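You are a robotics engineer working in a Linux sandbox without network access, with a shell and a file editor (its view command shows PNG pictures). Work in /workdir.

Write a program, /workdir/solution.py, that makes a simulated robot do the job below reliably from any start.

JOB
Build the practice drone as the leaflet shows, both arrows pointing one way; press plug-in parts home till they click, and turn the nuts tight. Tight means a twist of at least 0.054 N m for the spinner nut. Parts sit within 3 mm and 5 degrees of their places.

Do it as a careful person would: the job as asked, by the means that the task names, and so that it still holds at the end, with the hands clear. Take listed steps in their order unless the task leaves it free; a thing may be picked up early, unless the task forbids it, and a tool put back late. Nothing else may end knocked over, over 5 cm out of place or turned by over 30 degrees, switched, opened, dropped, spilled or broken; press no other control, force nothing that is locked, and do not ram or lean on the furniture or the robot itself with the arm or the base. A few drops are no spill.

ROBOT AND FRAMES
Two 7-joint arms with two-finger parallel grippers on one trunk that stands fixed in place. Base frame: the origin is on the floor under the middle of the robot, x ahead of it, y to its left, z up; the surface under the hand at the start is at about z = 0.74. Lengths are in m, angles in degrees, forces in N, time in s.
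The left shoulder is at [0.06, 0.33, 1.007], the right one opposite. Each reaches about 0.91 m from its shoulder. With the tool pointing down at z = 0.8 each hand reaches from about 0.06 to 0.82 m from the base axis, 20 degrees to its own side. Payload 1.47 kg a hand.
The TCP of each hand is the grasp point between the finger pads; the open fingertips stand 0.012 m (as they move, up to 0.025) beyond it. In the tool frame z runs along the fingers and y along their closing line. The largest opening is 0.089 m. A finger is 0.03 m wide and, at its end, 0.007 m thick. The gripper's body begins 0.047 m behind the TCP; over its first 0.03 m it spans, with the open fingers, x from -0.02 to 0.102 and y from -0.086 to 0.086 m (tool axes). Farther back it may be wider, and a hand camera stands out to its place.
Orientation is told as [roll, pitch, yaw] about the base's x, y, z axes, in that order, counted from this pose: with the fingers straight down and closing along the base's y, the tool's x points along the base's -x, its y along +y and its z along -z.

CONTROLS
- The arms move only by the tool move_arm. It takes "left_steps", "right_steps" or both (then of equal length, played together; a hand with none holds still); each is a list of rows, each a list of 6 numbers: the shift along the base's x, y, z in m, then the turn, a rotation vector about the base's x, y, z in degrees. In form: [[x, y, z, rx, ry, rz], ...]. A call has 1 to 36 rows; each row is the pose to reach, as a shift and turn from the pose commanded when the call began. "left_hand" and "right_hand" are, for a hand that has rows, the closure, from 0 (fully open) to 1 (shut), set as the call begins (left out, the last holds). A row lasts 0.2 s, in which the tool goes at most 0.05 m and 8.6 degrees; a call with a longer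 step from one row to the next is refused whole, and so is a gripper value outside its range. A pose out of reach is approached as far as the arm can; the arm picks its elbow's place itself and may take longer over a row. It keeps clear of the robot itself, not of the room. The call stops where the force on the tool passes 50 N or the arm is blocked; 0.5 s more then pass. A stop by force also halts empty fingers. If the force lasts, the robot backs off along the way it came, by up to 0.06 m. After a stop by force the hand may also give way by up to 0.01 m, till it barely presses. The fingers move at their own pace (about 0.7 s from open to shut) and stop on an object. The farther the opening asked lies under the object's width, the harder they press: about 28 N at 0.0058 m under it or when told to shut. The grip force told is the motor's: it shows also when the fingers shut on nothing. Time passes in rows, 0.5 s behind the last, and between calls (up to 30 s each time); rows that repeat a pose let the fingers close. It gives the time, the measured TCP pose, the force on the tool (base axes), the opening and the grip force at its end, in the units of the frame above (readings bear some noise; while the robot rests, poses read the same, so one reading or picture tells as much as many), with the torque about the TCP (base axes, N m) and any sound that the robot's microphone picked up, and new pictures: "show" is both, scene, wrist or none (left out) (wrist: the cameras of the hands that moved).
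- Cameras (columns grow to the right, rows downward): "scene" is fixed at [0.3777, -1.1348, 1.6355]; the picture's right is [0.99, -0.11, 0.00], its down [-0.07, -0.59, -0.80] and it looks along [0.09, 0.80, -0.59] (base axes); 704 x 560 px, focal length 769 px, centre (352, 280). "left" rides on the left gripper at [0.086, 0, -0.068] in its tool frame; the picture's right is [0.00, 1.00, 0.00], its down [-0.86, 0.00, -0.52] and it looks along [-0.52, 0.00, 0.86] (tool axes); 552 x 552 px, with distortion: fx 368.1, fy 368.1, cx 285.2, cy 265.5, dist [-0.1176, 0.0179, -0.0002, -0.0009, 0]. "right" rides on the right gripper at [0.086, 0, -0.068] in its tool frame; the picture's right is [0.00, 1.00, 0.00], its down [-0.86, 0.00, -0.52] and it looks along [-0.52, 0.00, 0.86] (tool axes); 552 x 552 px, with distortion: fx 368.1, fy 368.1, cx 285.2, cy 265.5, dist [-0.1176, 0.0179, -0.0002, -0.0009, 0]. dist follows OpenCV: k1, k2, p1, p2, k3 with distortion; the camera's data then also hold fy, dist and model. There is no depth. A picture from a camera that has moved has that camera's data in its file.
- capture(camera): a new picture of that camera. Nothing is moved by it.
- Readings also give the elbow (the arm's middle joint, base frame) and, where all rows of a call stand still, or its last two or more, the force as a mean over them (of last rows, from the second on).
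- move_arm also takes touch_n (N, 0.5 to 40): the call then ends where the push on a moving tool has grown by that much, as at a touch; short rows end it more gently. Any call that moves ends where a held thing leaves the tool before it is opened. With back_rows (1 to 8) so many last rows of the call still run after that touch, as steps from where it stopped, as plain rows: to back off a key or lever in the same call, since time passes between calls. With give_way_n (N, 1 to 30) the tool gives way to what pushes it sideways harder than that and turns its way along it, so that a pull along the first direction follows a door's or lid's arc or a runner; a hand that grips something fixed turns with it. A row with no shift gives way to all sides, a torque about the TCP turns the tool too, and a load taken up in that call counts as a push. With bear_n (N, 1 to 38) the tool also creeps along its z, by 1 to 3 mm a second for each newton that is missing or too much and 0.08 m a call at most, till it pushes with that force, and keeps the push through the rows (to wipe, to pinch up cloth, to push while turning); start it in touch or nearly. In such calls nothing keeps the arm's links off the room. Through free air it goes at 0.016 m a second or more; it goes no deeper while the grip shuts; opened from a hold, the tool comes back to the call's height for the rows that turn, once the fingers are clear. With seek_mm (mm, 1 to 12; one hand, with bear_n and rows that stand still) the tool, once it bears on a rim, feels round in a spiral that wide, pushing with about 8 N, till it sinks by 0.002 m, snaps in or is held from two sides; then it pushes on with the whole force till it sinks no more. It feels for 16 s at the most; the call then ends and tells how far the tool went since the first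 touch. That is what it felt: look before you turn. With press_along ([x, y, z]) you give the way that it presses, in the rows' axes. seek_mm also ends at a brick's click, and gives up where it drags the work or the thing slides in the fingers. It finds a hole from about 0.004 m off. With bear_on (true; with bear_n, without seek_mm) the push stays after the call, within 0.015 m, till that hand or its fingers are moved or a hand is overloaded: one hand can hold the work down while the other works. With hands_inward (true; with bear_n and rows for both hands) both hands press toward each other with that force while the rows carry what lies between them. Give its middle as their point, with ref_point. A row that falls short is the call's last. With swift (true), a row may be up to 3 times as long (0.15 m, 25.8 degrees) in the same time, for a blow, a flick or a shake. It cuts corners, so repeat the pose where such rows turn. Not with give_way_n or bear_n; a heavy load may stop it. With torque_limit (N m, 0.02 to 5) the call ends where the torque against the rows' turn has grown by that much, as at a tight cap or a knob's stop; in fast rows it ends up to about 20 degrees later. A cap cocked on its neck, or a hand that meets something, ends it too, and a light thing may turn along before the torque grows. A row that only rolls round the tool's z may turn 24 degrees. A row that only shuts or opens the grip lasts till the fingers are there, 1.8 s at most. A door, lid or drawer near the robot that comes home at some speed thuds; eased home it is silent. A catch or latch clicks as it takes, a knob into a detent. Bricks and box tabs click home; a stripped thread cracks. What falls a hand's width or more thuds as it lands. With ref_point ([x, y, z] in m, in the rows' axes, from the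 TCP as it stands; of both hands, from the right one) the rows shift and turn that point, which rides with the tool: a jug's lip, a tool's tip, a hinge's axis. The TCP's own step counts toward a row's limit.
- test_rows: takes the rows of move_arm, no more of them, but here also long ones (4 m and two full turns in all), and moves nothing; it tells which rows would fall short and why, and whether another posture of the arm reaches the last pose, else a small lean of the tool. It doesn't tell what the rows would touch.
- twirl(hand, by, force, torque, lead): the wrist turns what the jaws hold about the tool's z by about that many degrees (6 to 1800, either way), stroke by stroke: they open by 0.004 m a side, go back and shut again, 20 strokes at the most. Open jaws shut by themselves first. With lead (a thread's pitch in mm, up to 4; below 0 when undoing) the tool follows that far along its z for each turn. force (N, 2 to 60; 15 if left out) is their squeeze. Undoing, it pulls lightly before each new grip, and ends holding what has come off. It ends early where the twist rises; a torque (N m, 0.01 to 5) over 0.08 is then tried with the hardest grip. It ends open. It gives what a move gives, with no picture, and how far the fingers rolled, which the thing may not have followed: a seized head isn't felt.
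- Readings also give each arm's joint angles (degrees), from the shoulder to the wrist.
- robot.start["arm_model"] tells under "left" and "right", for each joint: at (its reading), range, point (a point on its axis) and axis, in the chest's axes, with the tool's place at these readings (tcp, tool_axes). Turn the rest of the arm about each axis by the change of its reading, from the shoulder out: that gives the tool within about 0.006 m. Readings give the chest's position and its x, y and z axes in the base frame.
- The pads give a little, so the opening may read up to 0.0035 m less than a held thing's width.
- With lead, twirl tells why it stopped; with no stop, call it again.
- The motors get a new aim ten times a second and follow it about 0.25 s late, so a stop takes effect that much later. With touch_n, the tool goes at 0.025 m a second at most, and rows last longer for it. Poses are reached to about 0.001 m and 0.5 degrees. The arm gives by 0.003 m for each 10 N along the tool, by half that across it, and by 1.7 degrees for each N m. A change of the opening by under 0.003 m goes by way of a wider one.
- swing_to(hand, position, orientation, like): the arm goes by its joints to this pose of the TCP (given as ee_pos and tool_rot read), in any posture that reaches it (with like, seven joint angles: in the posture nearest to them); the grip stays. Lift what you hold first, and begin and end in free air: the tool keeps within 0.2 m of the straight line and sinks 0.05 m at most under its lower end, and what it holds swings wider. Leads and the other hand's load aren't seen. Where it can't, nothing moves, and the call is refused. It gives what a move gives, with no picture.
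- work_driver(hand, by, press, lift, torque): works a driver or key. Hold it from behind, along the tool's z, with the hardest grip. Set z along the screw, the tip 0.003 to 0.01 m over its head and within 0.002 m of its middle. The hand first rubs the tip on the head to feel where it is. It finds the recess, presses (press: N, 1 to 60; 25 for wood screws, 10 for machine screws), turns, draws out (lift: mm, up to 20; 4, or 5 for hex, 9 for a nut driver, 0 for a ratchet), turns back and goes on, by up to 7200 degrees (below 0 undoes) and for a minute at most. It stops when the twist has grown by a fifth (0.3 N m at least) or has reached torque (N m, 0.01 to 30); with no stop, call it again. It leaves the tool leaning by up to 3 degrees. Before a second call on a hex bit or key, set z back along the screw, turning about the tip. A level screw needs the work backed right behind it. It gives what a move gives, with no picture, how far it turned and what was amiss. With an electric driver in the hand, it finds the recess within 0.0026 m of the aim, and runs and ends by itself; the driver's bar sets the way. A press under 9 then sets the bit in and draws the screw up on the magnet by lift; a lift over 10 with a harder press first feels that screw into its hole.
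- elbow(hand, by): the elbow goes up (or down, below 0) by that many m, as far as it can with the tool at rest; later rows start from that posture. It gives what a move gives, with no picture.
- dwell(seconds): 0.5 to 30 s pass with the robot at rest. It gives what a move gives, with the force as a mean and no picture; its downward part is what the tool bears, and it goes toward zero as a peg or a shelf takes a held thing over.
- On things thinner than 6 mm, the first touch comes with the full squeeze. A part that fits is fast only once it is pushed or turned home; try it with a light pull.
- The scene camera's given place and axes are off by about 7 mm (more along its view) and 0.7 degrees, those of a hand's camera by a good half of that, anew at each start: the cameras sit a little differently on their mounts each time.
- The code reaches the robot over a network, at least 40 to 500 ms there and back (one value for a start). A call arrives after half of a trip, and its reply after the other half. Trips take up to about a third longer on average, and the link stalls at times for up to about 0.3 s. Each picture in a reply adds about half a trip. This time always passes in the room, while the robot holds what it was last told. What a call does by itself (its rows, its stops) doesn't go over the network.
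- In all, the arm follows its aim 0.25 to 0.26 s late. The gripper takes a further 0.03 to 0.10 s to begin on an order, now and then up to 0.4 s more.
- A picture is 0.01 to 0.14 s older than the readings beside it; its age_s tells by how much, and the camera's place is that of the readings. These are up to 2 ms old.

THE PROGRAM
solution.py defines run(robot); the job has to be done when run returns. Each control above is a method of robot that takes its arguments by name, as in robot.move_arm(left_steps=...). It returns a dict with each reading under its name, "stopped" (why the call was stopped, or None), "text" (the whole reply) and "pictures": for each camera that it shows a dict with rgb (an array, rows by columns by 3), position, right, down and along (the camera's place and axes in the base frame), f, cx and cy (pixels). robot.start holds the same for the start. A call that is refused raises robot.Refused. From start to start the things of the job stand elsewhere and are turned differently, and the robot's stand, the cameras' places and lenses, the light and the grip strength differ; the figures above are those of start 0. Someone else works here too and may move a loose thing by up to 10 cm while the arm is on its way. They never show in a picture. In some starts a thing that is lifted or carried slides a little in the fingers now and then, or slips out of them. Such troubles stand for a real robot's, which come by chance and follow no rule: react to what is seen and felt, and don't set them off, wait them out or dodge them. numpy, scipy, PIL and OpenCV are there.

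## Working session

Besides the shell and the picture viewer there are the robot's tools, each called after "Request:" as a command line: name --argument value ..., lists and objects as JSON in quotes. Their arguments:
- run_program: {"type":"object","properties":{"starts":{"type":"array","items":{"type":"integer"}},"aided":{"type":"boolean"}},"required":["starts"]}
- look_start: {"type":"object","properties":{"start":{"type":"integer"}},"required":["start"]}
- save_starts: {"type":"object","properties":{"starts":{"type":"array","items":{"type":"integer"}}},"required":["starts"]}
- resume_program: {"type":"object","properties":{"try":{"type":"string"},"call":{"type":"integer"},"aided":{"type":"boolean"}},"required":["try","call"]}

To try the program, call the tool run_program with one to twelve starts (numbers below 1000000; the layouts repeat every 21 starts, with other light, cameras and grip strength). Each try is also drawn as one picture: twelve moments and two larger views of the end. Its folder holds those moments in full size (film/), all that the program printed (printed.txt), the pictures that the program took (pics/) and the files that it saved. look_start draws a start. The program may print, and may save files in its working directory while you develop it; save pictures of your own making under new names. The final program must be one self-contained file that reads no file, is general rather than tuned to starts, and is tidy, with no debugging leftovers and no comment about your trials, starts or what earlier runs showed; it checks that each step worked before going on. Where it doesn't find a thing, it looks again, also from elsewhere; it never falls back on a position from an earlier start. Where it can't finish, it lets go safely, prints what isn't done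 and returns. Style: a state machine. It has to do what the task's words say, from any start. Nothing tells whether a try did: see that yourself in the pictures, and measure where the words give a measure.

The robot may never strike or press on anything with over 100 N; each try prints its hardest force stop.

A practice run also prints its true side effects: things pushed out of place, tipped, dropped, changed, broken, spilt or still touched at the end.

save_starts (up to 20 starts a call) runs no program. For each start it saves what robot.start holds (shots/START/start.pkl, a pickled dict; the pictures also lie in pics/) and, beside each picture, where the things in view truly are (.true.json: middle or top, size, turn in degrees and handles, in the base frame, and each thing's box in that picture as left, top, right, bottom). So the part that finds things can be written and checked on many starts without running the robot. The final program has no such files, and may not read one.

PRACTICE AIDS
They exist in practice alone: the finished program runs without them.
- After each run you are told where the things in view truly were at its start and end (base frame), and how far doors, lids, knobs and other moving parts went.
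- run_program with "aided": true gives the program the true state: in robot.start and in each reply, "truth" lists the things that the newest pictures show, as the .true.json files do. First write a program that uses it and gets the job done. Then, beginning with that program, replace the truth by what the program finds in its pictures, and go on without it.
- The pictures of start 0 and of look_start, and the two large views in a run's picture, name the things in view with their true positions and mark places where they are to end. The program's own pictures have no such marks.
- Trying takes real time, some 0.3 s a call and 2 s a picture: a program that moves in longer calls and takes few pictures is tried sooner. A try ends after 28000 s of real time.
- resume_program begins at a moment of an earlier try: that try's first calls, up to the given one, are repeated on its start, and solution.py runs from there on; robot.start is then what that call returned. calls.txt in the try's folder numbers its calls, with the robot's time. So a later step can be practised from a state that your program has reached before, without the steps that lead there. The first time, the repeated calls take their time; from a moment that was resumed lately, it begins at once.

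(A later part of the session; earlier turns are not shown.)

```bash
cd /workdir && sed -n 331,720p src/60_job.py
```

```text
                holds = {arm: holds[arm] + holds_on(arm, part, room, 180) for arm in self.arms}
            takers = [arm for arm in self.arms if fitting and arm.distance(place(self.seat)) < UPRIGHT_REACH + 0.02]
            for arms in filter(None, (takers, self.arms)):
                self.plan = self.plan or plan_relay(part, holds, arms, room, future.clearance(), useful)
            if fitting and self.plan and self.relays % 2 and tilt(part.pose) < 30 and not useful(Part(part.kind, self.plan.goal)):
                self.distant, self.relays = [(self.plan.arm, place(self.todo[0].seat))], self.relays + 1
                raise Setback(f"the {part.kind.name} can't be brought to its seat from where it is")
        return self.plan

    def inspect(self):
        """Measures the part from close by and plans its move."""
        part, plan = self.part, self.make_plan()
        views = self.look_at(part.middle, 0.17 + part.kind.radius / 2, plan.arm if plan else None)
        if length(part.middle - place(self.frame)) < 0.22:
            self.track_frame(views)
        pose = self.sighting(part.kind, views, part.middle, 0.04 + part.kind.radius)
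        if pose is None:  # it may lean on something
            pose, score, count = fit(views, part.solids, part.pose, ANY_WAY, self.things(part), (8, 5, 3, 2))
            if score < 0.55 or count < 100:
                self.astray = True
                raise Setback(f"the {part.kind.name} is not where it was")
        before, part.pose = part.middle, pose
        if length(part.middle - before) > 0.03:
            raise Setback(f"the {part.kind.name} has moved")
        return self.grasp if self.make_plan() else self.make_room

    def make_room(self):
        """Has the nearest thing moved away from a part that can't be gripped."""
        part = self.part
        gaps = distance_to(relief([part]))
        near = [(gaps[relief([other]) > 0].min(), other) for other in self.loose if other is not part and self.cleared.count(other) < 2]
        gap, other = min(near + [(gaps[relief(self.drone(self.done)) > 0].min(), None)], key=lambda pair: pair[0])
        if gap < 0.04 and other:
            self.keep_clear.append(part)
            self.part, self.errand = other, "aside"
            self.cleared.append(other)
            return self.inspect
        self.covered = [apply(part.pose, solid.middle) for solid in part.solids[:3]] if gap < 0.04 else []
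        raise Setback(f"there is no way to move the {part.kind.name}")

    def grasp(self):
        part, (_, arm, grip, _) = self.part, self.plan
        others = self.things(part)
        self.use(arm)
        tool = part.pose @ grip.pose
        above = apply(part.pose, part.kind.points)[:, 2].max() - apply(tool, gripper_points(round(grip.width / MM))[0])[:, 2].min()
        arm.travel(raised(tool, above + 0.015), self.room(), opening=grip.width + SLACK)
        found = fit([arm.look()], part.solids, part.pose, ON_TABLE * [[1], [1], [0.01]], others, (6, 3, 2))
        if found.score < 0.4 or length(place(found.pose) - place(part.pose)) > 4 * MM:
            raise Setback(f"the {part.kind.name} has moved")
        self.take_hold(tool, grip.width)
        view = arm.look()
        pose = view.tool @ inverse(grip.pose)
        found = fit([view], part.solids, raised(pose, part.pose[2, 3] - pose[2, 3]), ON_TABLE * [[1], [1], [0.1]], others, (8, 4, 2))
        held = inverse(view.tool) @ found.pose
        if found.score < 0.45 and abs(place(held) - place(inverse(grip.pose)))[1] > 2 * MM:
            raise Setback(f"the {part.kind.name} does not sit in the fingers as planned")
        self.held, self.astray = held, True
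        arm.rise(HOVER)
        return self.carry

    def take_hold(self, tool, width):
        arm = self.arm
        arm.move(raised(tool, arm.aim[2, 3] - tool[2, 3]))
        if arm.creep(tool, 5, pace=3 * MM):
            if arm.pose[2, 3] > tool[2, 3] + 2 * MM:
                self.ground.rough |= relief([Seen(fingers(round(arm.opening / MM))[:2], tool)]) > 0
                raise Bump("the fingers met something")
            arm.move(tool)
        self.close_on(width)

    def close_on(self, width):
        self.arm.stay(4, opening=0)
        if not -4.5 * MM < self.arm.opening - width < 3 * MM:
            raise Setback("the fingers did not close on the part")

    def let_go(self, width):
        self.held = None
        self.arm.stay(3, opening=width + SLACK * 0.7)
        self.arm.rise(CLEAR)

    # ---- states: putting it in its place

    def track_held(self):
        """Takes a picture, and notes it if the part has slid down in the fingers."""
        view = self.arm.look()
        if self.arm.opening < self.plan.grip.width - 5 * MM:
            raise Setback(f"the {self.part.kind.name} has slipped out")
        self.part.pose = as_sunk(view, self.part.solids, view.tool @ self.held)
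        self.held = inverse(view.tool) @ self.part.pose
        return view

    def tool_for(self, pose):
        """The aim that brings the held part to that pose."""
        kind = self.part.kind
        if not kind.period:
            pose = pose @ turn(Z * bearing((inverse(pose) @ self.part.pose)[:3, 0]))
        return pose @ inverse(self.held)

    def carry(self):
        arm, goal = self.arm, self.plan.goal
        self.track_held()
        arm.travel(raised(goal, HOVER) @ self.plan.grip.pose, self.room(self.part), apply(self.held, self.part.kind.points), fast=20 * MM)
        return self.line_up if self.direct else self.set_down

    def set_down(self):
        arm, part = self.arm, self.part
        self.track_held()
        tool = self.tool_for(self.plan.goal)
        if not arm.creep(raised(tool, 6 * MM), 2.5, pace=4 * MM):
            arm.creep(raised(tool, -0.5 * MM), 2.5, pace=MM)
        if arm.pose[2, 3] > tool[2, 3] + 12 * MM:
            self.ground.top &= relief([Part(part.kind, self.plan.goal)]) == 0
            raise Bump("the spot is not free")
        part.pose, part.axis = part.kind.set_on(self.plan.goal, TABLE), self.plan.goal[:3, 2]
        self.let_go(self.plan.grip.width)
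        self.astray = False
        self.relays += 1
        if self.relays > MOST_RELAYS:
            raise GiveUp(f"the {part.kind.name} can't be brought to its place")
        return self.choose

    def line_up(self):
        """Brings the part right over its seat, as the camera sees both."""
        on_frame = inverse(self.frame) @ self.plan.goal
        for _ in range(3):
            view = self.track_held()
            if not self.track_frame([view], [self.part]):
                raise Setback("the frame is not where it was")
            self.plan = self.plan._replace(goal=self.frame @ on_frame)
            tool = raised(self.tool_for(self.plan.goal), HOVER)
            if self.arm.is_at(tool, 3 * MM, 3):
                break
            self.arm.move(tool, fast=8 * MM)
        kind, grip = self.part.kind, self.plan.grip
        slip = place(self.held) - place(inverse(grip.pose))
        cramped = length(slip) > 3 * MM and self.room(self.part).intrusion(raised(tool, -HOVER), grip.width)[0] > 2 * MM
        if cramped or kind is NUT and slip[2] > 2.5 * MM:
            raise Setback(f"the {kind.name} has shifted in the fingers")
        if self.setbacks < 2 and any(self.missed(step, view) for step in self.beneath()[:1]):
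            raise Setback("the motor is not in sight")
        return self.set_nut if kind is NUT else self.insert

    def beneath(self):
        """The steps done on the arm of the step at hand, the motor first."""
        return [step for step in self.done if step.arm and self.todo and step.arm == self.todo[0].arm]

    def missed(self, step, view):
        """Whether the view should show the step's part past the one that is held, and doesn't."""
        others = [self.part, *self.drone([other for other in self.done if other is not step])]
        found = fit([view], step.kind.solids, self.frame @ step.seat, UPRIGHT / 8, others, (5, 3, 2))
        return found.count > 25 and found.score < 0.4

    def insert(self):
        """Lowers the part into its seat."""
        tool = self.tool_for(self.plan.goal)
        depth, force = (0.5 * MM, 3) if self.part.kind in PROPELLERS.values() else (3 * MM, 7)
        self.arm.move(raised(tool, 21 * MM), fast=4 * MM)
        self.arm.creep(raised(tool, -depth), force)
        return self.press_home

    def press_home(self):
        """Works the part down if it isn't yet; a plug-in part till it clicks."""
        arm, kind, tool = self.arm, self.part.kind, self.tool_for(self.plan.goal)

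        def home():
            return arm.pose[2, 3] < tool[2, 3] + 2 * MM if kind in PROPELLERS.values() else self.latched()

        if not home():
            arm.press(12, seek_mm=3)
        if not home():
            arm.press(12, [np.r_[0, 0, 0, Z * 6 * np.sin(k * np.pi / 16)] for k in range(33)])
        if not home():
            self.back_out(tool)
            raise Setback(f"the {kind.name} did not go home")
        self.held, self.seated = None, True
        if kind in THREADED:
            return self.tighten
        self.let_go(self.plan.grip.width)
        return self.check

    def back_out(self, tool):
        """Lifts the part off its seat. One that is nearly home, or brings the drone along, is left there for a new grip."""
        arm, low = self.arm, self.arm.pose
        if low[2, 3] > tool[2, 3] + 3.5 * MM or self.setbacks % 3 == 2:
            arm.rise(HOVER)
            if arm.weigh() < HEAVIEST:
                return
            arm.creep(low, 8)
        self.held, self.seated = None, True

    def set_nut(self):
        """Lowers the nut till the tip of the shaft is well inside it."""
        arm, tool = self.arm, self.tool_for(self.plan.goal)

        def perched():
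            return arm.pose[2, 3] > tool[2, 3] + 5.5 * MM

        arm.move(raised(tool, 14 * MM), fast=4 * MM)
        arm.creep(raised(tool, 3 * MM), 3, pace=MM)
        for width in 2, 3:
            if perched():
                arm.press(8, seek_mm=width)
        if perched():
            arm.rise(HOVER)
            raise Setback("the nut did not go onto its shaft")
        self.held, self.seated = None, True
        return self.tighten

    def regrip(self):
        """Takes hold of the part again, if it is in its seat."""
        part = self.part
        part.pose, self.astray, self.seated = self.seat, True, False
        self.plan = plan_fitting(self.arms, part, self.seat, self.room(part))
        if not self.plan:
            raise Setback(f"the {part.kind.name} is out of reach")
        _, arm, grip, goal = self.plan
        self.use(arm)
        arm.travel(raised(goal @ grip.pose, CLEAR), self.room(), opening=grip.width + SLACK)
        self.track_frame([arm.look()], [part])
        part.pose = moved_to(goal, place(self.seat))
        proud = 0 if part.kind in PROPELLERS.values() else 3 * MM
        self.take_hold(raised(part.pose @ grip.pose, proud), grip.width)
        if part.kind in THREADED:
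            self.seated = True
            return self.tighten
        self.held = inverse(arm.pose) @ part.pose
        return self.press_home

    def straddle_nut(self):
        """Opens the fingers round the nut and sets them upright, just over the propeller."""
        arm = self.arm
        arm.stay(3, opening=NUT.widths[0] + 8 * MM)
        height = (self.seat @ self.plan.grip.pose)[2, 3] + 2 * MM
        arm.move(tool_pose([*arm.aim[:2, 3], height], bearing(arm.aim[:3, 0])))

    def tighten(self):
        """Turns the nut to the torque, with a light squeeze while the thread catches. An early stop is tried twice."""
        turned, stops = 0, 0
        for _ in range(10):
            rolled, tight = self.arm.twirl(900, squeeze=12 if turned < 500 and not stops else 20)
            turned, stops = turned + rolled, stops + 1 if tight else 0
            if self.arm.opening < NUT.widths[0] - 5 * MM:
                self.seated = False
                raise Setback("the nut has left its shaft")
            self.straddle_nut()
            if stops > 1 or tight and turned > 1500:
                return self.press_motor
        raise Setback("the nut does not get tight")

    def press_motor(self):
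        """The nut may have drawn the motor out of its catch: turns it back into line, and presses it home beside the nut."""
        arm = self.arm
        self.close_on(NUT.widths[0])
        if not self.latched():
            arm.move(nudged(arm.aim, np.r_[0, 0, 0, Z * (3.5, 2, 5)[self.setbacks % 3]]))
        arm.stay(3, opening=NUT.widths[0] + 4 * MM)
        arm.press(10)
        if not self.latched():
            arm.press(16)
        arm.rise(CLEAR)
        if not self.latched():
            raise Setback("the motor did not click home again")
        return self.check

    def seen_at_seat(self, step, views):
        """The step as the views show it, if they show its part in its place; else None."""
        if not self.track_frame(views, self.drone([step])[1:]):
            return None
        step = next((other for other in self.done if title(other) == title(step)), None) or self.as_spun(step, views)
        found = self.fit_in_seat(step, views)
        return step if found.score > 0.45 and length(place(found.pose) - place(self.frame @ step.seat)) < 2.5 * MM else None

    def seen_closely(self, step):
        self.relocate_frame()
        return self.seen_at_seat(step, self.look_at(apply(self.frame @ step.seat, step.kind.middle), 0.2))

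    def check(self):
        """Makes sure by sight and sound that the step is done."""
        kind, self.part.pose = self.part.kind, self.seat
        step = self.seen_at_seat(self.todo[0], [self.arm.look()]) or self.seen_closely(self.todo[0])
        if not step:
            self.seated = kind in THREADED
            raise Setback(f"the {kind.name} is not in its place")
        if not (self.latched() or kind in PROPELLERS.values()):
            raise Setback(f"the catch has let go of the {kind.name}")
        self.loose = [part for part in self.loose if part is not self.part]
        self.todo, self.done = self.todo[1:], self.done + [step]
        self.setbacks = self.relays = 0
        for arm in self.arms:
            arm.shunned.clear()
        print(f"Fitted: {title(step)}")
        return self.choose

    # ---- states: setbacks and the end

    def recover(self):
        """Frees the hand, putting down what it still holds, and takes the step up again."""
        arm, part = self.arm, self.part
        if self.ground is None:
            return self.survey
        arm.shunned.append(arm.destination)
        arm.stay()
        if self.held is not None:
            part.pose = arm.pose @ self.held
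        if self.held is not None and arm.opening > 2 * MM:
            self.put_back()
        else:
            self.let_go(min(arm.opening, OPEN - SLACK))
        if self.astray:
            part.pose, part.axis = part.kind.set_on(part.pose, TABLE), Z
        arm.park()
        views = self.relocate_frame()
        if self.seated:
            return self.check if part.kind in PROPELLERS.values() else self.regrip
        if self.reopen(self.beneath(), views) or self.bumped:
            self.bumped = self.astray = False
            self.take_stock(self.tour(), self.ground.area)
        return self.search if self.astray else self.choose

    def put_back(self):
        """Stands what the hand holds on a free spot."""
        arm, part = self.arm, self.part
        if arm.opening < self.plan.grip.width - 5 * MM:  # it has slid down and hangs by its thin top
            tips = apply(arm.pose, Z * fingertip(arm.opening))
            part.pose = raised(part.pose, tips[2] + 8 * MM - apply(part.pose, part.kind.points)[:, 2].max())
            self.held = inverse(arm.pose) @ part.pose
        holds = {arm: [self.plan.grip._replace(pose=inverse(self.held), width=arm.opening)]}
        plan = plan_relay(part, holds, [arm], self.room(part), self.future_room().clearance(), bool)
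        if not plan:
            raise GiveUp(f"there is no place to put the {part.kind.name} down")
        self.plan = plan
        self.carry()
        self.set_down()

    def reopen(self, steps, views):
        """Puts those of the steps back on the list whose parts have left their places. Tells whether there are any."""
        gone = [step for step in steps if not self.seen_at_seat(step, views) and not self.seen_closely(step)]
        if not gone:
            return False
        screwed = [step.arm for step in self.done if step.kind in THREADED]
        rotors = [step._replace(kind=ROTORS[step.arm]) for step in gone if step.kind.colour in screwed]
        self.done = [step for step in self.done if title(step) not in map(title, gone)]
        self.todo[:0] = rotors + [step for step in gone if all(step.arm != other.arm for other in rotors)]
        for step in gone:
            if step.kind in PLUGGED:
                self.latches.pop(step.arm or step.kind, None)
        self.repairs += 1
        shut_out = any(step.kind is NUT and step.arm == other.arm for step in self.done for other in gone)
        if self.repairs > MOST_REPAIRS or shut_out:
            raise GiveUp("not all parts have stayed in their places")
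        return True

    def final_check(self):
        """Looks whether all parts have stayed in their places; the canopy hides the controller."""
        if self.reopen([step for step in self.done if step.kind is not CONTROLLER], self.relocate_frame()):
            return self.choose
        self.arm.park()
        print("The drone is built.")
        return None

    def abandon(self, reason):
        """Lowers what the hand still holds till it rests on something, lets go and leaves."""
        print(f"Stopped: {reason}. Not done: {', '.join(map(title, self.todo)) or 'the last check'}.")
        arm = self.arm
        with contextlib.suppress(Setback):
            if self.held is not None:
                arm.creep(raised(arm.aim, TABLE - self.part.kind.bottom(arm.aim @ self.held)), 2.5, pace=4 * MM)
            self.let_go(min(arm.opening, OPEN - SLACK))
            arm.park()


def title(step):
    return step.kind.name + (f" on the {step.arm} arm" if step.arm else "")


def run(robot):
    Job(robot).run()
```

```bash
cd /workdir && cat src/*.py > solution.py && python -m py_compile solution.py && wc -l solution.py && md5sum solution.py && grep -n -i "open(\|pickle\|truth\|trace\|debug\|import " solution.py | head -20
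```

```text
2182 solution.py
21c8c05d9825a5569855adc869be5624  solution.py
11:import contextlib
12:import functools
13:import itertools
14:import re
15:from collections import namedtuple
17:import cv2
18:import numpy as np
19:from scipy.optimize import least_squares
20:from scipy.spatial import ConvexHull
21:from scipy.spatial.transform import Rotation
2119:        if self.reopen(self.beneath(), views) or self.bumped:
2139:    def reopen(self, steps, views):
2159:        if self.reopen([step for step in self.done if step.kind is not CONTROLLER], self.relocate_frame()):
```

Request:
run_program --starts '[97,98,99,100,101,102,103,104]'

```text
start 97: the program ran to its end; ended at 2005 s after 603 calls; force stops 0; side effects: none; picture: runs/041_start97/film.png
truly, at the start (base frame, m): practice drone frame middle [0.542, 0.01, 0.761], turned -147.0 degrees; black propeller middle [0.747, 0.423, 0.761], turned -24.0 degrees; orange propeller middle [0.704, 0.324, 0.761], turned -24.0 degrees; black propeller middle [0.725, 0.374, 0.761], turned -24.0 degrees; orange propeller middle [0.682, 0.275, 0.761], turned -24.0 degrees; red motor middle [0.54, 0.233, 0.763], turned -173.0 degrees; green motor middle [0.542, 0.312, 0.763], turned -124.0 degrees; blue motor middle [0.418, 0.375, 0.763], turned 18.0 degrees; yellow motor middle [0.535, 0.547, 0.763], turned 85.0 degrees; spinner nut middle [0.815, -0.195, 0.751], turned 99.0 degrees; spinner nut middle [0.706, -0.353, 0.751], turned -7.0 degrees; spinner nut middle [0.592, -0.46, 0.751], turned 141.0 degrees; spinner nut middle [0.526, -0.469, 0.751], turned -171.0 degrees; flight controller middle [0.774, -0.145, 0.749], turned -56.0 degrees; white canopy middle [0.606, -0.315, 0.753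], turned 151.0 degrees; flight battery middle [0.706, -0.229, 0.752], turned -87.0 degrees
truly, at the end (base frame, m): practice drone frame middle [0.527, 0.07, 0.761], turned -168.0 degrees; black propeller middle [0.401, 0.151, 0.805], turned 57.0 degrees; orange propeller middle [0.607, 0.196, 0.805], turned -31.0 degrees; black propeller middle [0.654, -0.01, 0.805], turned 51.0 degrees; orange propeller middle [0.446, -0.056, 0.805], turned -34.0 degrees; red motor middle [0.653, -0.01, 0.794], turned -167.0 degrees; green motor middle [0.446, -0.056, 0.794], turned -165.0 degrees; blue motor middle [0.4, 0.151, 0.794], turned 15.0 degrees; yellow motor middle [0.607, 0.197, 0.794], turned 74.0 degrees; spinner nut middle [0.607, 0.197, 0.821], turned -155.0 degrees; spinner nut middle [0.4, 0.151, 0.821], turned 51.0 degrees; spinner nut middle [0.653, -0.01, 0.821], turned -172.0 degrees; spinner nut middle [0.446, -0.056, 0.821], turned -111.0 degrees; white canopy middle [0.537, 0.024, 0.783], turned 13.0 degrees; flight battery middle [0.52, 0.1, 0.783], turned 12.0 degrees; antenna mast middle [0.508, 0.154, 0.802], turned -79.0 degrees
Fitted: flight controller
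Fitted: canopy
Fitted: battery
Fitted: red motor on the red arm
Fitted: green motor on the green arm
Fitted: blue motor on the blue arm
Fitted: yellow motor on the yellow arm
Fitted: antenna mast
Fitted: black propeller on the red arm
Fitted: black propeller on the blue arm
Fitted: orange propeller on the green arm
Fitted: orange propeller on the yellow arm
Fitted: spinner nut on the red arm
Fitted: spinner nut on the green arm
Fitted: spinner nut on the blue arm
Fitted: spinner nut on the yellow arm
The drone is built.

start 98: the program ran to its end; ended at 2040 s after 644 calls; force stops 0; side effects: none; picture: runs/041_start98/film.png
truly, at the start (base frame, m): practice drone frame middle [0.49, 0.014, 0.761], turned 90.0 degrees; black propeller middle [0.608, 0.401, 0.761], turned 10.0 degrees; orange propeller middle [0.627, 0.295, 0.761], turned 10.0 degrees; black propeller middle [0.618, 0.348, 0.761], turned 10.0 degrees; orange propeller middle [0.637, 0.241, 0.761], turned 10.0 degrees; red motor middle [0.497, 0.338, 0.763], turned -172.0 degrees; green motor middle [0.429, 0.185, 0.763], turned -56.0 degrees; blue motor middle [0.525, 0.185, 0.763], turned -77.0 degrees; yellow motor middle [0.621, 0.49, 0.763], turned 11.0 degrees; spinner nut middle [0.414, -0.171, 0.751], turned -156.0 degrees; spinner nut middle [0.546, -0.479, 0.748], turned 120.0 degrees; spinner nut middle [0.681, -0.09, 0.751], turned 70.0 degrees; spinner nut middle [0.629, -0.416, 0.751], turned -20.0 degrees; flight controller middle [0.477, -0.151, 0.749], turned 136.0 degrees; white canopy middle [0.654, -0.297, 0.753], turned -177.0 degrees; flight battery middle [0.788, -0.304, 0.752], turned -118.0 degrees
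truly, at the end (base frame, m): practice drone frame middle [0.488, 0.015, 0.761], turned 91.0 degrees; black propeller middle [0.591, 0.123, 0.805], turned -46.0 degrees; orange propeller middle [0.38, 0.119, 0.805], turned 38.0 degrees; black propeller middle [0.384, -0.093, 0.805], turned -48.0 degrees; orange propeller middle [0.595, -0.089, 0.805], turned -117.0 degrees; red motor middle [0.384, -0.093, 0.794], turned 152.0 degrees; green motor middle [0.379, 0.119, 0.794], turned -88.0 degrees; yellow motor middle [0.596, -0.089, 0.794], turned -28.0 degrees; spinner nut middle [0.379, 0.119, 0.821], turned -108.0 degrees; spinner nut middle [0.384, -0.093, 0.821], turned 12.0 degrees; spinner nut middle [0.591, 0.123, 0.821], turned 133.0 degrees; spinner nut middle [0.596, -0.089, 0.821], turned 23.0 degrees; white canopy middle [0.441, 0.014, 0.783], turned 91.0 degrees; flight battery middle [0.518, 0.016, 0.782], turned -90.0 degrees; antenna mast middle [0.574, 0.017, 0.802], turned -46.0 degrees; small parts holder middle [0.458, -0.361, 0.75], turned -88.0 degrees
Fitted: flight controller
Fitted: canopy
Fitted: battery
Fitted: red motor on the red arm
Fitted: green motor on the green arm
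Fitted: blue motor on the blue arm
Trying again: the spinner nut has moved
Trying again: the spinner nut has moved
Fitted: yellow motor on the yellow arm
Fitted: antenna mast
Fitted: black propeller on the red arm
Fitted: black propeller on the blue arm
Fitted: orange propeller on the green arm
Fitted: orange propeller on the yellow arm
Fitted: spinner nut on the red arm
Fitted: spinner nut on the green arm
Fitted: spinner nut on the blue arm
Fitted: spinner nut on the yellow arm
The drone is built.

start 99: the program ran to its end; ended at 2081 s after 683 calls; force stops 0; side effects: none; picture: runs/041_start99/film.png
truly, at the start (base frame, m): practice drone frame middle [0.64, 0.039, 0.761], turned 16.0 degrees; black propeller middle [0.679, 0.428, 0.761], turned 31.0 degrees; orange propeller middle [0.735, 0.336, 0.761], turned 31.0 degrees; black propeller middle [0.707, 0.382, 0.761], turned 31.0 degrees; orange propeller middle [0.763, 0.29, 0.761], turned 31.0 degrees; red motor middle [0.408, 0.462, 0.763], turned -34.0 degrees; green motor middle [0.571, 0.273, 0.763], turned 124.0 degrees; blue motor middle [0.426, 0.091, 0.763], turned 53.0 degrees; yellow motor middle [0.59, 0.602, 0.763], turned 114.0 degrees; spinner nut middle [0.593, -0.431, 0.751], turned 5.0 degrees; spinner nut middle [0.416, 0.039, 0.751], turned -21.0 degrees; spinner nut middle [0.535, -0.43, 0.751], turned 124.0 degrees; spinner nut middle [0.412, -0.133, 0.751], turned -34.0 degrees; flight controller middle [0.469, -0.199, 0.757], turned 146.0 degrees; white canopy middle [0.841, -0.248, 0.753], turned -153.0 degrees; flight battery middle [0.706, -0.257, 0.752], turned -49.0 degrees
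truly, at the end (base frame, m): practice drone frame middle [0.576, -0.008, 0.761], turned -3.0 degrees; black propeller middle [0.476, 0.103, 0.805], turned 43.0 degrees; orange propeller middle [0.687, 0.093, 0.805], turned -44.0 degrees; black propeller middle [0.677, -0.119, 0.805], turned -5.0 degrees; orange propeller middle [0.465, -0.108, 0.805], turned -47.0 degrees; red motor middle [0.475, 0.103, 0.794], turned -61.0 degrees; green motor middle [0.687, 0.093, 0.794], turned 120.0 degrees; blue motor middle [0.677, -0.119, 0.794], turned 57.0 degrees; yellow motor middle [0.465, -0.108, 0.794], turned 58.0 degrees; spinner nut middle [0.465, -0.108, 0.821], turned 47.0 degrees; spinner nut middle [0.475, 0.103, 0.821], turned -33.0 degrees; spinner nut middle [0.677, -0.119, 0.821], turned 151.0 degrees; spinner nut middle [0.687, 0.093, 0.821], turned -63.0 degrees; white canopy middle [0.578, 0.039, 0.783], turned 177.0 degrees; flight battery middle [0.575, -0.038, 0.782], turned -3.0 degrees; antenna mast middle [0.572, -0.094, 0.802], turned 20.0 degrees
Fitted: flight controller
Fitted: canopy
Fitted: battery
Fitted: red motor on the red arm
Fitted: green motor on the green arm
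Fitted: blue motor on the blue arm
Fitted: yellow motor on the yellow arm
Fitted: antenna mast
Fitted: black propeller on the red arm
Fitted: black propeller on the blue arm
Fitted: orange propeller on the green arm
Fitted: orange propeller on the yellow arm
Fitted: spinner nut on the red arm
Fitted: spinner nut on the green arm
Fitted: spinner nut on the blue arm
Fitted: spinner nut on the yellow arm
The drone is built.

start 100: the program ran to its end; ended at 2232 s after 727 calls; force stops 0; side effects: none; picture: runs/041_start100/film.png
truly, at the start (base frame, m): practice drone frame middle [0.559, 0.085, 0.761], turned 68.0 degrees; black propeller middle [0.668, 0.488, 0.761], turned -23.0 degrees; orange propeller middle [0.625, 0.388, 0.761], turned -23.0 degrees; black propeller middle [0.646, 0.438, 0.761], turned -23.0 degrees; orange propeller middle [0.603, 0.339, 0.761], turned -23.0 degrees; red motor middle [0.482, 0.355, 0.763], turned 14.0 degrees; green motor middle [0.342, 0.172, 0.763], turned 53.0 degrees; blue motor middle [0.37, 0.373, 0.763], turned 141.0 degrees; yellow motor middle [0.495, 0.42, 0.763], turned -141.0 degrees; spinner nut middle [0.367, 0.051, 0.751], turned -142.0 degrees; spinner nut middle [0.601, -0.106, 0.751], turned -21.0 degrees; spinner nut middle [0.461, -0.137, 0.751], turned -178.0 degrees; spinner nut middle [0.65, -0.147, 0.751], turned 68.0 degrees; flight controller middle [0.585, -0.166, 0.749], turned 159.0 degrees; white canopy middle [0.503, -0.477, 0.753], turned -69.0 degrees; flight battery middle [0.672, -0.339, 0.752], turned -179.0 degrees
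truly, at the end (base frame, m): practice drone frame middle [0.561, 0.084, 0.761], turned 68.0 degrees; black propeller middle [0.699, 0.142, 0.805], turned -68.0 degrees; orange propeller middle [0.503, 0.223, 0.805], turned 21.0 degrees; black propeller middle [0.423, 0.027, 0.805], turned -72.0 degrees; orange propeller middle [0.619, -0.054, 0.805], turned 21.0 degrees; red motor middle [0.422, 0.026, 0.794], turned -50.0 degrees; green motor middle [0.503, 0.223, 0.794], turned 69.0 degrees; blue motor middle [0.699, 0.142, 0.794], turned 131.0 degrees; yellow motor middle [0.618, -0.054, 0.794], turned -170.0 degrees; spinner nut middle [0.503, 0.223, 0.821], turned -53.0 degrees; spinner nut middle [0.618, -0.054, 0.821], turned -48.0 degrees; spinner nut middle [0.699, 0.142, 0.821], turned -151.0 degrees; spinner nut middle [0.422, 0.026, 0.821], turned 92.0 degrees; white canopy middle [0.517, 0.102, 0.783], turned -112.0 degrees; flight battery middle [0.588, 0.073, 0.783], turned -112.0 degrees; antenna mast middle [0.64, 0.051, 0.802], turned -10.0 degrees
Fitted: flight controller
Trying again: the canopy is not where it was
Fitted: canopy
Fitted: battery
Fitted: red motor on the red arm
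Fitted: green motor on the green arm
Fitted: blue motor on the blue arm
Fitted: yellow motor on the yellow arm
Fitted: antenna mast
Fitted: black propeller on the red arm
Fitted: black propeller on the blue arm
Fitted: orange propeller on the green arm
Fitted: orange propeller on the yellow arm
Fitted: spinner nut on the red arm
Fitted: spinner nut on the green arm
Fitted: spinner nut on the blue arm
Trying again: stopped in row 6 (right hand): the held thing left the tool; the commanded pose is now the measured one
Fitted: spinner nut on the yellow arm
The drone is built.

start 101: the program ran to its end; ended at 2222 s after 655 calls; force stops 0; side effects: none; picture: runs/041_start101/film.png
truly, at the start (base frame, m): practice drone frame middle [0.647, -0.017, 0.761], turned 176.0 degrees; black propeller middle [0.616, 0.344, 0.761], turned 12.0 degrees; orange propeller middle [0.639, 0.239, 0.761], turned 12.0 degrees; black propeller middle [0.628, 0.291, 0.761], turned 12.0 degrees; orange propeller middle [0.65, 0.186, 0.761], turned 12.0 degrees; red motor middle [0.431, 0.428, 0.763], turned 61.0 degrees; green motor middle [0.613, 0.437, 0.763], turned 36.0 degrees; blue motor middle [0.472, 0.272, 0.772], turned -145.0 degrees; yellow motor middle [0.478, -0.007, 0.763], turned 154.0 degrees; spinner nut middle [0.557, -0.342, 0.759], turned -59.0 degrees; spinner nut middle [0.479, -0.13, 0.751], turned 18.0 degrees; spinner nut middle [0.456, -0.17, 0.751], turned -59.0 degrees; spinner nut middle [0.509, -0.569, 0.751], turned 141.0 degrees; flight controller middle [0.603, -0.387, 0.749], turned 138.0 degrees; white canopy middle [0.748, -0.487, 0.753], turned 94.0 degrees; flight battery middle [0.741, -0.374, 0.752], turned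 146.0 degrees
truly, at the end (base frame, m): practice drone frame middle [0.561, -0.035, 0.761], turned 175.0 degrees; black propeller middle [0.465, 0.079, 0.805], turned 40.0 degrees; orange propeller middle [0.675, 0.061, 0.805], turned -28.0 degrees; black propeller middle [0.658, -0.15, 0.805], turned -172.0 degrees; orange propeller middle [0.447, -0.132, 0.805], turned -49.0 degrees; red motor middle [0.658, -0.15, 0.794], turned -63.0 degrees; green motor middle [0.447, -0.132, 0.794], turned -3.0 degrees; blue motor middle [0.464, 0.079, 0.794], turned 117.0 degrees; yellow motor middle [0.675, 0.061, 0.794], turned 116.0 degrees; spinner nut middle [0.447, -0.132, 0.821], turned 62.0 degrees; spinner nut middle [0.675, 0.061, 0.821], turned 44.0 degrees; spinner nut middle [0.464, 0.079, 0.821], turned -2.0 degrees; spinner nut middle [0.658, -0.15, 0.821], turned -178.0 degrees; white canopy middle [0.557, -0.082, 0.783], turned 175.0 degrees; flight battery middle [0.564, -0.006, 0.782], turned 175.0 degrees; antenna mast middle [0.568, 0.05, 0.802], turned 51.0 degrees
Fitted: flight controller
Fitted: canopy
Fitted: battery
Fitted: red motor on the red arm
Fitted: green motor on the green arm
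Fitted: blue motor on the blue arm
Fitted: yellow motor on the yellow arm
Fitted: antenna mast
Fitted: black propeller on the red arm
Fitted: black propeller on the blue arm
Fitted: orange propeller on the green arm
Fitted: orange propeller on the yellow arm
Fitted: spinner nut on the red arm
Fitted: spinner nut on the green arm
Fitted: spinner nut on the blue arm
Fitted: spinner nut on the yellow arm
The drone is built.

start 102: the program ran to its end; ended at 2223 s after 640 calls; force stops 0; side effects: none; picture: runs/041_start102/film.png
truly, at the start (base frame, m): practice drone frame middle [0.629, 0.135, 0.761], turned 89.0 degrees; black propeller middle [0.698, 0.467, 0.761], turned 22.0 degrees; orange propeller middle [0.738, 0.367, 0.761], turned 22.0 degrees; black propeller middle [0.718, 0.417, 0.761], turned 22.0 degrees; orange propeller middle [0.759, 0.317, 0.761], turned 22.0 degrees; red motor middle [0.504, 0.465, 0.763], turned -147.0 degrees; green motor middle [0.421, 0.549, 0.763], turned 38.0 degrees; blue motor middle [0.45, 0.163, 0.763], turned 152.0 degrees; yellow motor middle [0.509, 0.306, 0.763], turned 41.0 degrees; spinner nut middle [0.624, -0.342, 0.751], turned -30.0 degrees; spinner nut middle [0.436, -0.287, 0.759], turned -88.0 degrees; spinner nut middle [0.54, -0.116, 0.751], turned 148.0 degrees; spinner nut middle [0.509, -0.037, 0.751], turned 135.0 degrees; flight controller middle [0.523, -0.409, 0.749], turned -146.0 degrees; white canopy middle [0.693, -0.319, 0.753], turned 59.0 degrees; flight battery middle [0.406, -0.458, 0.752], turned 152.0 degrees
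truly, at the end (base frame, m): practice drone frame middle [0.556, 0.094, 0.761], turned 77.0 degrees; black propeller middle [0.682, 0.174, 0.805], turned -54.0 degrees; orange propeller middle [0.476, 0.22, 0.805], turned 29.0 degrees; black propeller middle [0.429, 0.014, 0.805], turned -59.0 degrees; orange propeller middle [0.636, -0.033, 0.805], turned 19.0 degrees; red motor middle [0.429, 0.014, 0.794], turned 139.0 degrees; green motor middle [0.476, 0.221, 0.794], turned 18.0 degrees; blue motor middle [0.682, 0.174, 0.794], turned -161.0 degrees; yellow motor middle [0.636, -0.033, 0.794], turned 19.0 degrees; spinner nut middle [0.636, -0.033, 0.821], turned 8.0 degrees; spinner nut middle [0.429, 0.014, 0.821], turned -39.0 degrees; spinner nut middle [0.476, 0.221, 0.821], turned -164.0 degrees; spinner nut middle [0.682, 0.174, 0.821], turned 148.0 degrees; white canopy middle [0.51, 0.104, 0.783], turned 77.0 degrees; flight battery middle [0.585, 0.087, 0.783], turned 77.0 degrees; antenna mast middle [0.64, 0.075, 0.802], turned -180.0 degrees
Fitted: flight controller
Fitted: canopy
Fitted: battery
Fitted: red motor on the red arm
Trying again: the green motor has moved
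Trying again: the green motor has moved
Fitted: green motor on the green arm
Fitted: blue motor on the blue arm
Fitted: yellow motor on the yellow arm
Fitted: antenna mast
Fitted: black propeller on the red arm
Fitted: black propeller on the blue arm
Fitted: orange propeller on the green arm
Fitted: orange propeller on the yellow arm
Fitted: spinner nut on the red arm
Fitted: spinner nut on the green arm
Fitted: spinner nut on the blue arm
Fitted: spinner nut on the yellow arm
The drone is built.

start 103: the program ran to its end; ended at 2458 s after 894 calls; force stops 1, the hardest at 50 N; side effects: none; picture: runs/041_start103/film.png
truly, at the start (base frame, m): practice drone frame middle [0.534, -0.073, 0.761], turned -43.0 degrees; black propeller middle [0.582, 0.328, 0.761], turned -9.0 degrees; orange propeller middle [0.566, 0.222, 0.761], turned -9.0 degrees; black propeller middle [0.574, 0.275, 0.761], turned -9.0 degrees; orange propeller middle [0.557, 0.168, 0.761], turned -9.0 degrees; red motor middle [0.466, 0.483, 0.763], turned -120.0 degrees; green motor middle [0.643, 0.466, 0.763], turned 117.0 degrees; blue motor middle [0.377, 0.139, 0.763], turned -159.0 degrees; yellow motor middle [0.761, 0.103, 0.763], turned -3.0 degrees; spinner nut middle [0.461, -0.54, 0.751], turned -161.0 degrees; spinner nut middle [0.35, -0.345, 0.751], turned 92.0 degrees; spinner nut middle [0.506, -0.384, 0.759], turned -60.0 degrees; spinner nut middle [0.437, -0.388, 0.759], turned -162.0 degrees; flight controller middle [0.433, -0.338, 0.757], turned 32.0 degrees; white canopy middle [0.537, -0.587, 0.753], turned -110.0 degrees; flight battery middle [0.696, -0.333, 0.752], turned 159.0 degrees
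truly, at the end (base frame, m): practice drone frame middle [0.535, -0.075, 0.761], turned -43.0 degrees; black propeller middle [0.53, 0.074, 0.805], turned 4.0 degrees; orange propeller middle [0.597, -0.554, 0.774], turned -100.0 degrees; black propeller middle [0.539, -0.225, 0.805], turned -13.0 degrees; orange propeller middle [0.385, -0.08, 0.805], turned -88.0 degrees; red motor middle [0.53, 0.074, 0.794], turned -161.0 degrees; green motor middle [0.597, -0.554, 0.763], turned 20.0 degrees; blue motor middle [0.54, -0.225, 0.794], turned -163.0 degrees; yellow motor middle [0.385, -0.08, 0.794], turned -44.0 degrees; spinner nut middle [0.461, -0.54, 0.751], turned -161.0 degrees; spinner nut middle [0.53, 0.074, 0.821], turned -177.0 degrees; spinner nut middle [0.597, -0.554, 0.794], turned 32.0 degrees; spinner nut middle [0.439, -0.388, 0.759], turned -162.0 degrees; white canopy middle [0.567, -0.041, 0.783], turned -43.0 degrees; flight battery middle [0.514, -0.097, 0.782], turned 137.0 degrees; antenna mast middle [0.476, -0.138, 0.802], turned -156.0 degrees
Trying again: the flight controller has moved
Trying again: the flight controller has moved
Trying again: the fingers did not close on the part
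Trying again: the fingers did not close on the part
Fitted: flight controller
Trying again: the arm fell short
Trying again: the arm fell short
Trying again: the fingers did not close on the part
Fitted: canopy
Fitted: battery
Fitted: red motor on the red arm
Fitted: green motor on the green arm
Trying again: the arm fell short
Fitted: blue motor on the blue arm
Fitted: yellow motor on the yellow arm
Fitted: antenna mast
Fitted: black propeller on the red arm
Fitted: black propeller on the blue arm
Fitted: orange propeller on the green arm
Fitted: orange propeller on the yellow arm
Trying again: the arm fell short
Trying again: the arm fell short
Trying again: the nut did not go onto its shaft
Fitted: spinner nut on the red arm
Trying again: the arm fell short
Trying again: the nut did not go onto its shaft
Trying again: the arm fell short
Trying again: stopped in row 12 (right hand): the force on the tool changed by as much as was asked; the commanded pose now lies on the row's line, as far along as the tool got
Trying again: the arm fell short
Trying again: stopped in row 12 (right hand): the force on the tool changed by as much as was asked; the commanded pose now lies on the row's line, as far along as the tool got
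Trying again: stopped in row 14 (right hand): the force on the tool changed by as much as was asked; the commanded pose now lies on the row's line, as far along as the tool got
Trying again: the arm fell short
Trying again: the spot is not free
Trying again: the arm fell short
Trying again: the spot is not free
Trying again: the spot is not free
Stopped: the spot is not free. Not done: spinner nut on the green arm, spinner nut on the blue arm, spinner nut on the yellow arm.

start 104: the program ran to its end; ended at 2188 s after 682 calls; force stops 0; side effects: none; picture: runs/041_start104/film.png
truly, at the start (base frame, m): practice drone frame middle [0.653, 0.105, 0.761], turned -175.0 degrees; black propeller middle [0.779, 0.453, 0.761], turned -25.0 degrees; orange propeller middle [0.733, 0.355, 0.761], turned -25.0 degrees; black propeller middle [0.756, 0.404, 0.761], turned -25.0 degrees; orange propeller middle [0.711, 0.306, 0.761], turned -25.0 degrees; red motor middle [0.566, 0.607, 0.763], turned 124.0 degrees; green motor middle [0.399, 0.523, 0.763], turned 177.0 degrees; blue motor middle [0.458, 0.245, 0.763], turned -63.0 degrees; yellow motor middle [0.562, 0.338, 0.763], turned -3.0 degrees; spinner nut middle [0.454, 0.002, 0.751], turned 171.0 degrees; spinner nut middle [0.478, 0.093, 0.751], turned -17.0 degrees; spinner nut middle [0.656, -0.054, 0.751], turned 43.0 degrees; spinner nut middle [0.491, -0.042, 0.751], turned 35.0 degrees; flight controller middle [0.711, -0.064, 0.749], turned 171.0 degrees; white canopy middle [0.8, -0.238, 0.753], turned -125.0 degrees; flight battery middle [0.662, -0.152, 0.752], turned 79.0 degrees
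truly, at the end (base frame, m): practice drone frame middle [0.546, 0.136, 0.761], turned -157.0 degrees; black propeller middle [0.408, 0.192, 0.805], turned -70.0 degrees; orange propeller middle [0.602, 0.275, 0.805], turned -17.0 degrees; black propeller middle [0.686, 0.081, 0.805], turned -103.0 degrees; orange propeller middle [0.49, -0.003, 0.805], turned -15.0 degrees; red motor middle [0.686, 0.081, 0.794], turned 85.0 degrees; green motor middle [0.491, -0.003, 0.794], turned 83.0 degrees; blue motor middle [0.407, 0.192, 0.794], turned -96.0 degrees; yellow motor middle [0.602, 0.276, 0.794], turned -36.0 degrees; spinner nut middle [0.491, -0.003, 0.821], turned -155.0 degrees; spinner nut middle [0.602, 0.276, 0.821], turned -80.0 degrees; spinner nut middle [0.407, 0.192, 0.821], turned 67.0 degrees; spinner nut middle [0.686, 0.081, 0.821], turned 15.0 degrees; white canopy middle [0.565, 0.093, 0.783], turned 23.0 degrees; flight battery middle [0.535, 0.164, 0.782], turned 23.0 degrees; antenna mast middle [0.513, 0.215, 0.802], turned 67.0 degrees
Fitted: flight controller
Fitted: canopy
Fitted: battery
Fitted: red motor on the red arm
Fitted: green motor on the green arm
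Fitted: blue motor on the blue arm
Fitted: yellow motor on the yellow arm
Fitted: antenna mast
Fitted: black propeller on the red arm
Fitted: black propeller on the blue arm
Fitted: orange propeller on the green arm
Fitted: orange propeller on the yellow arm
Fitted: spinner nut on the red arm
Fitted: spinner nut on the green arm
Fitted: spinner nut on the blue arm
Fitted: spinner nut on the yellow arm
The drone is built.
```

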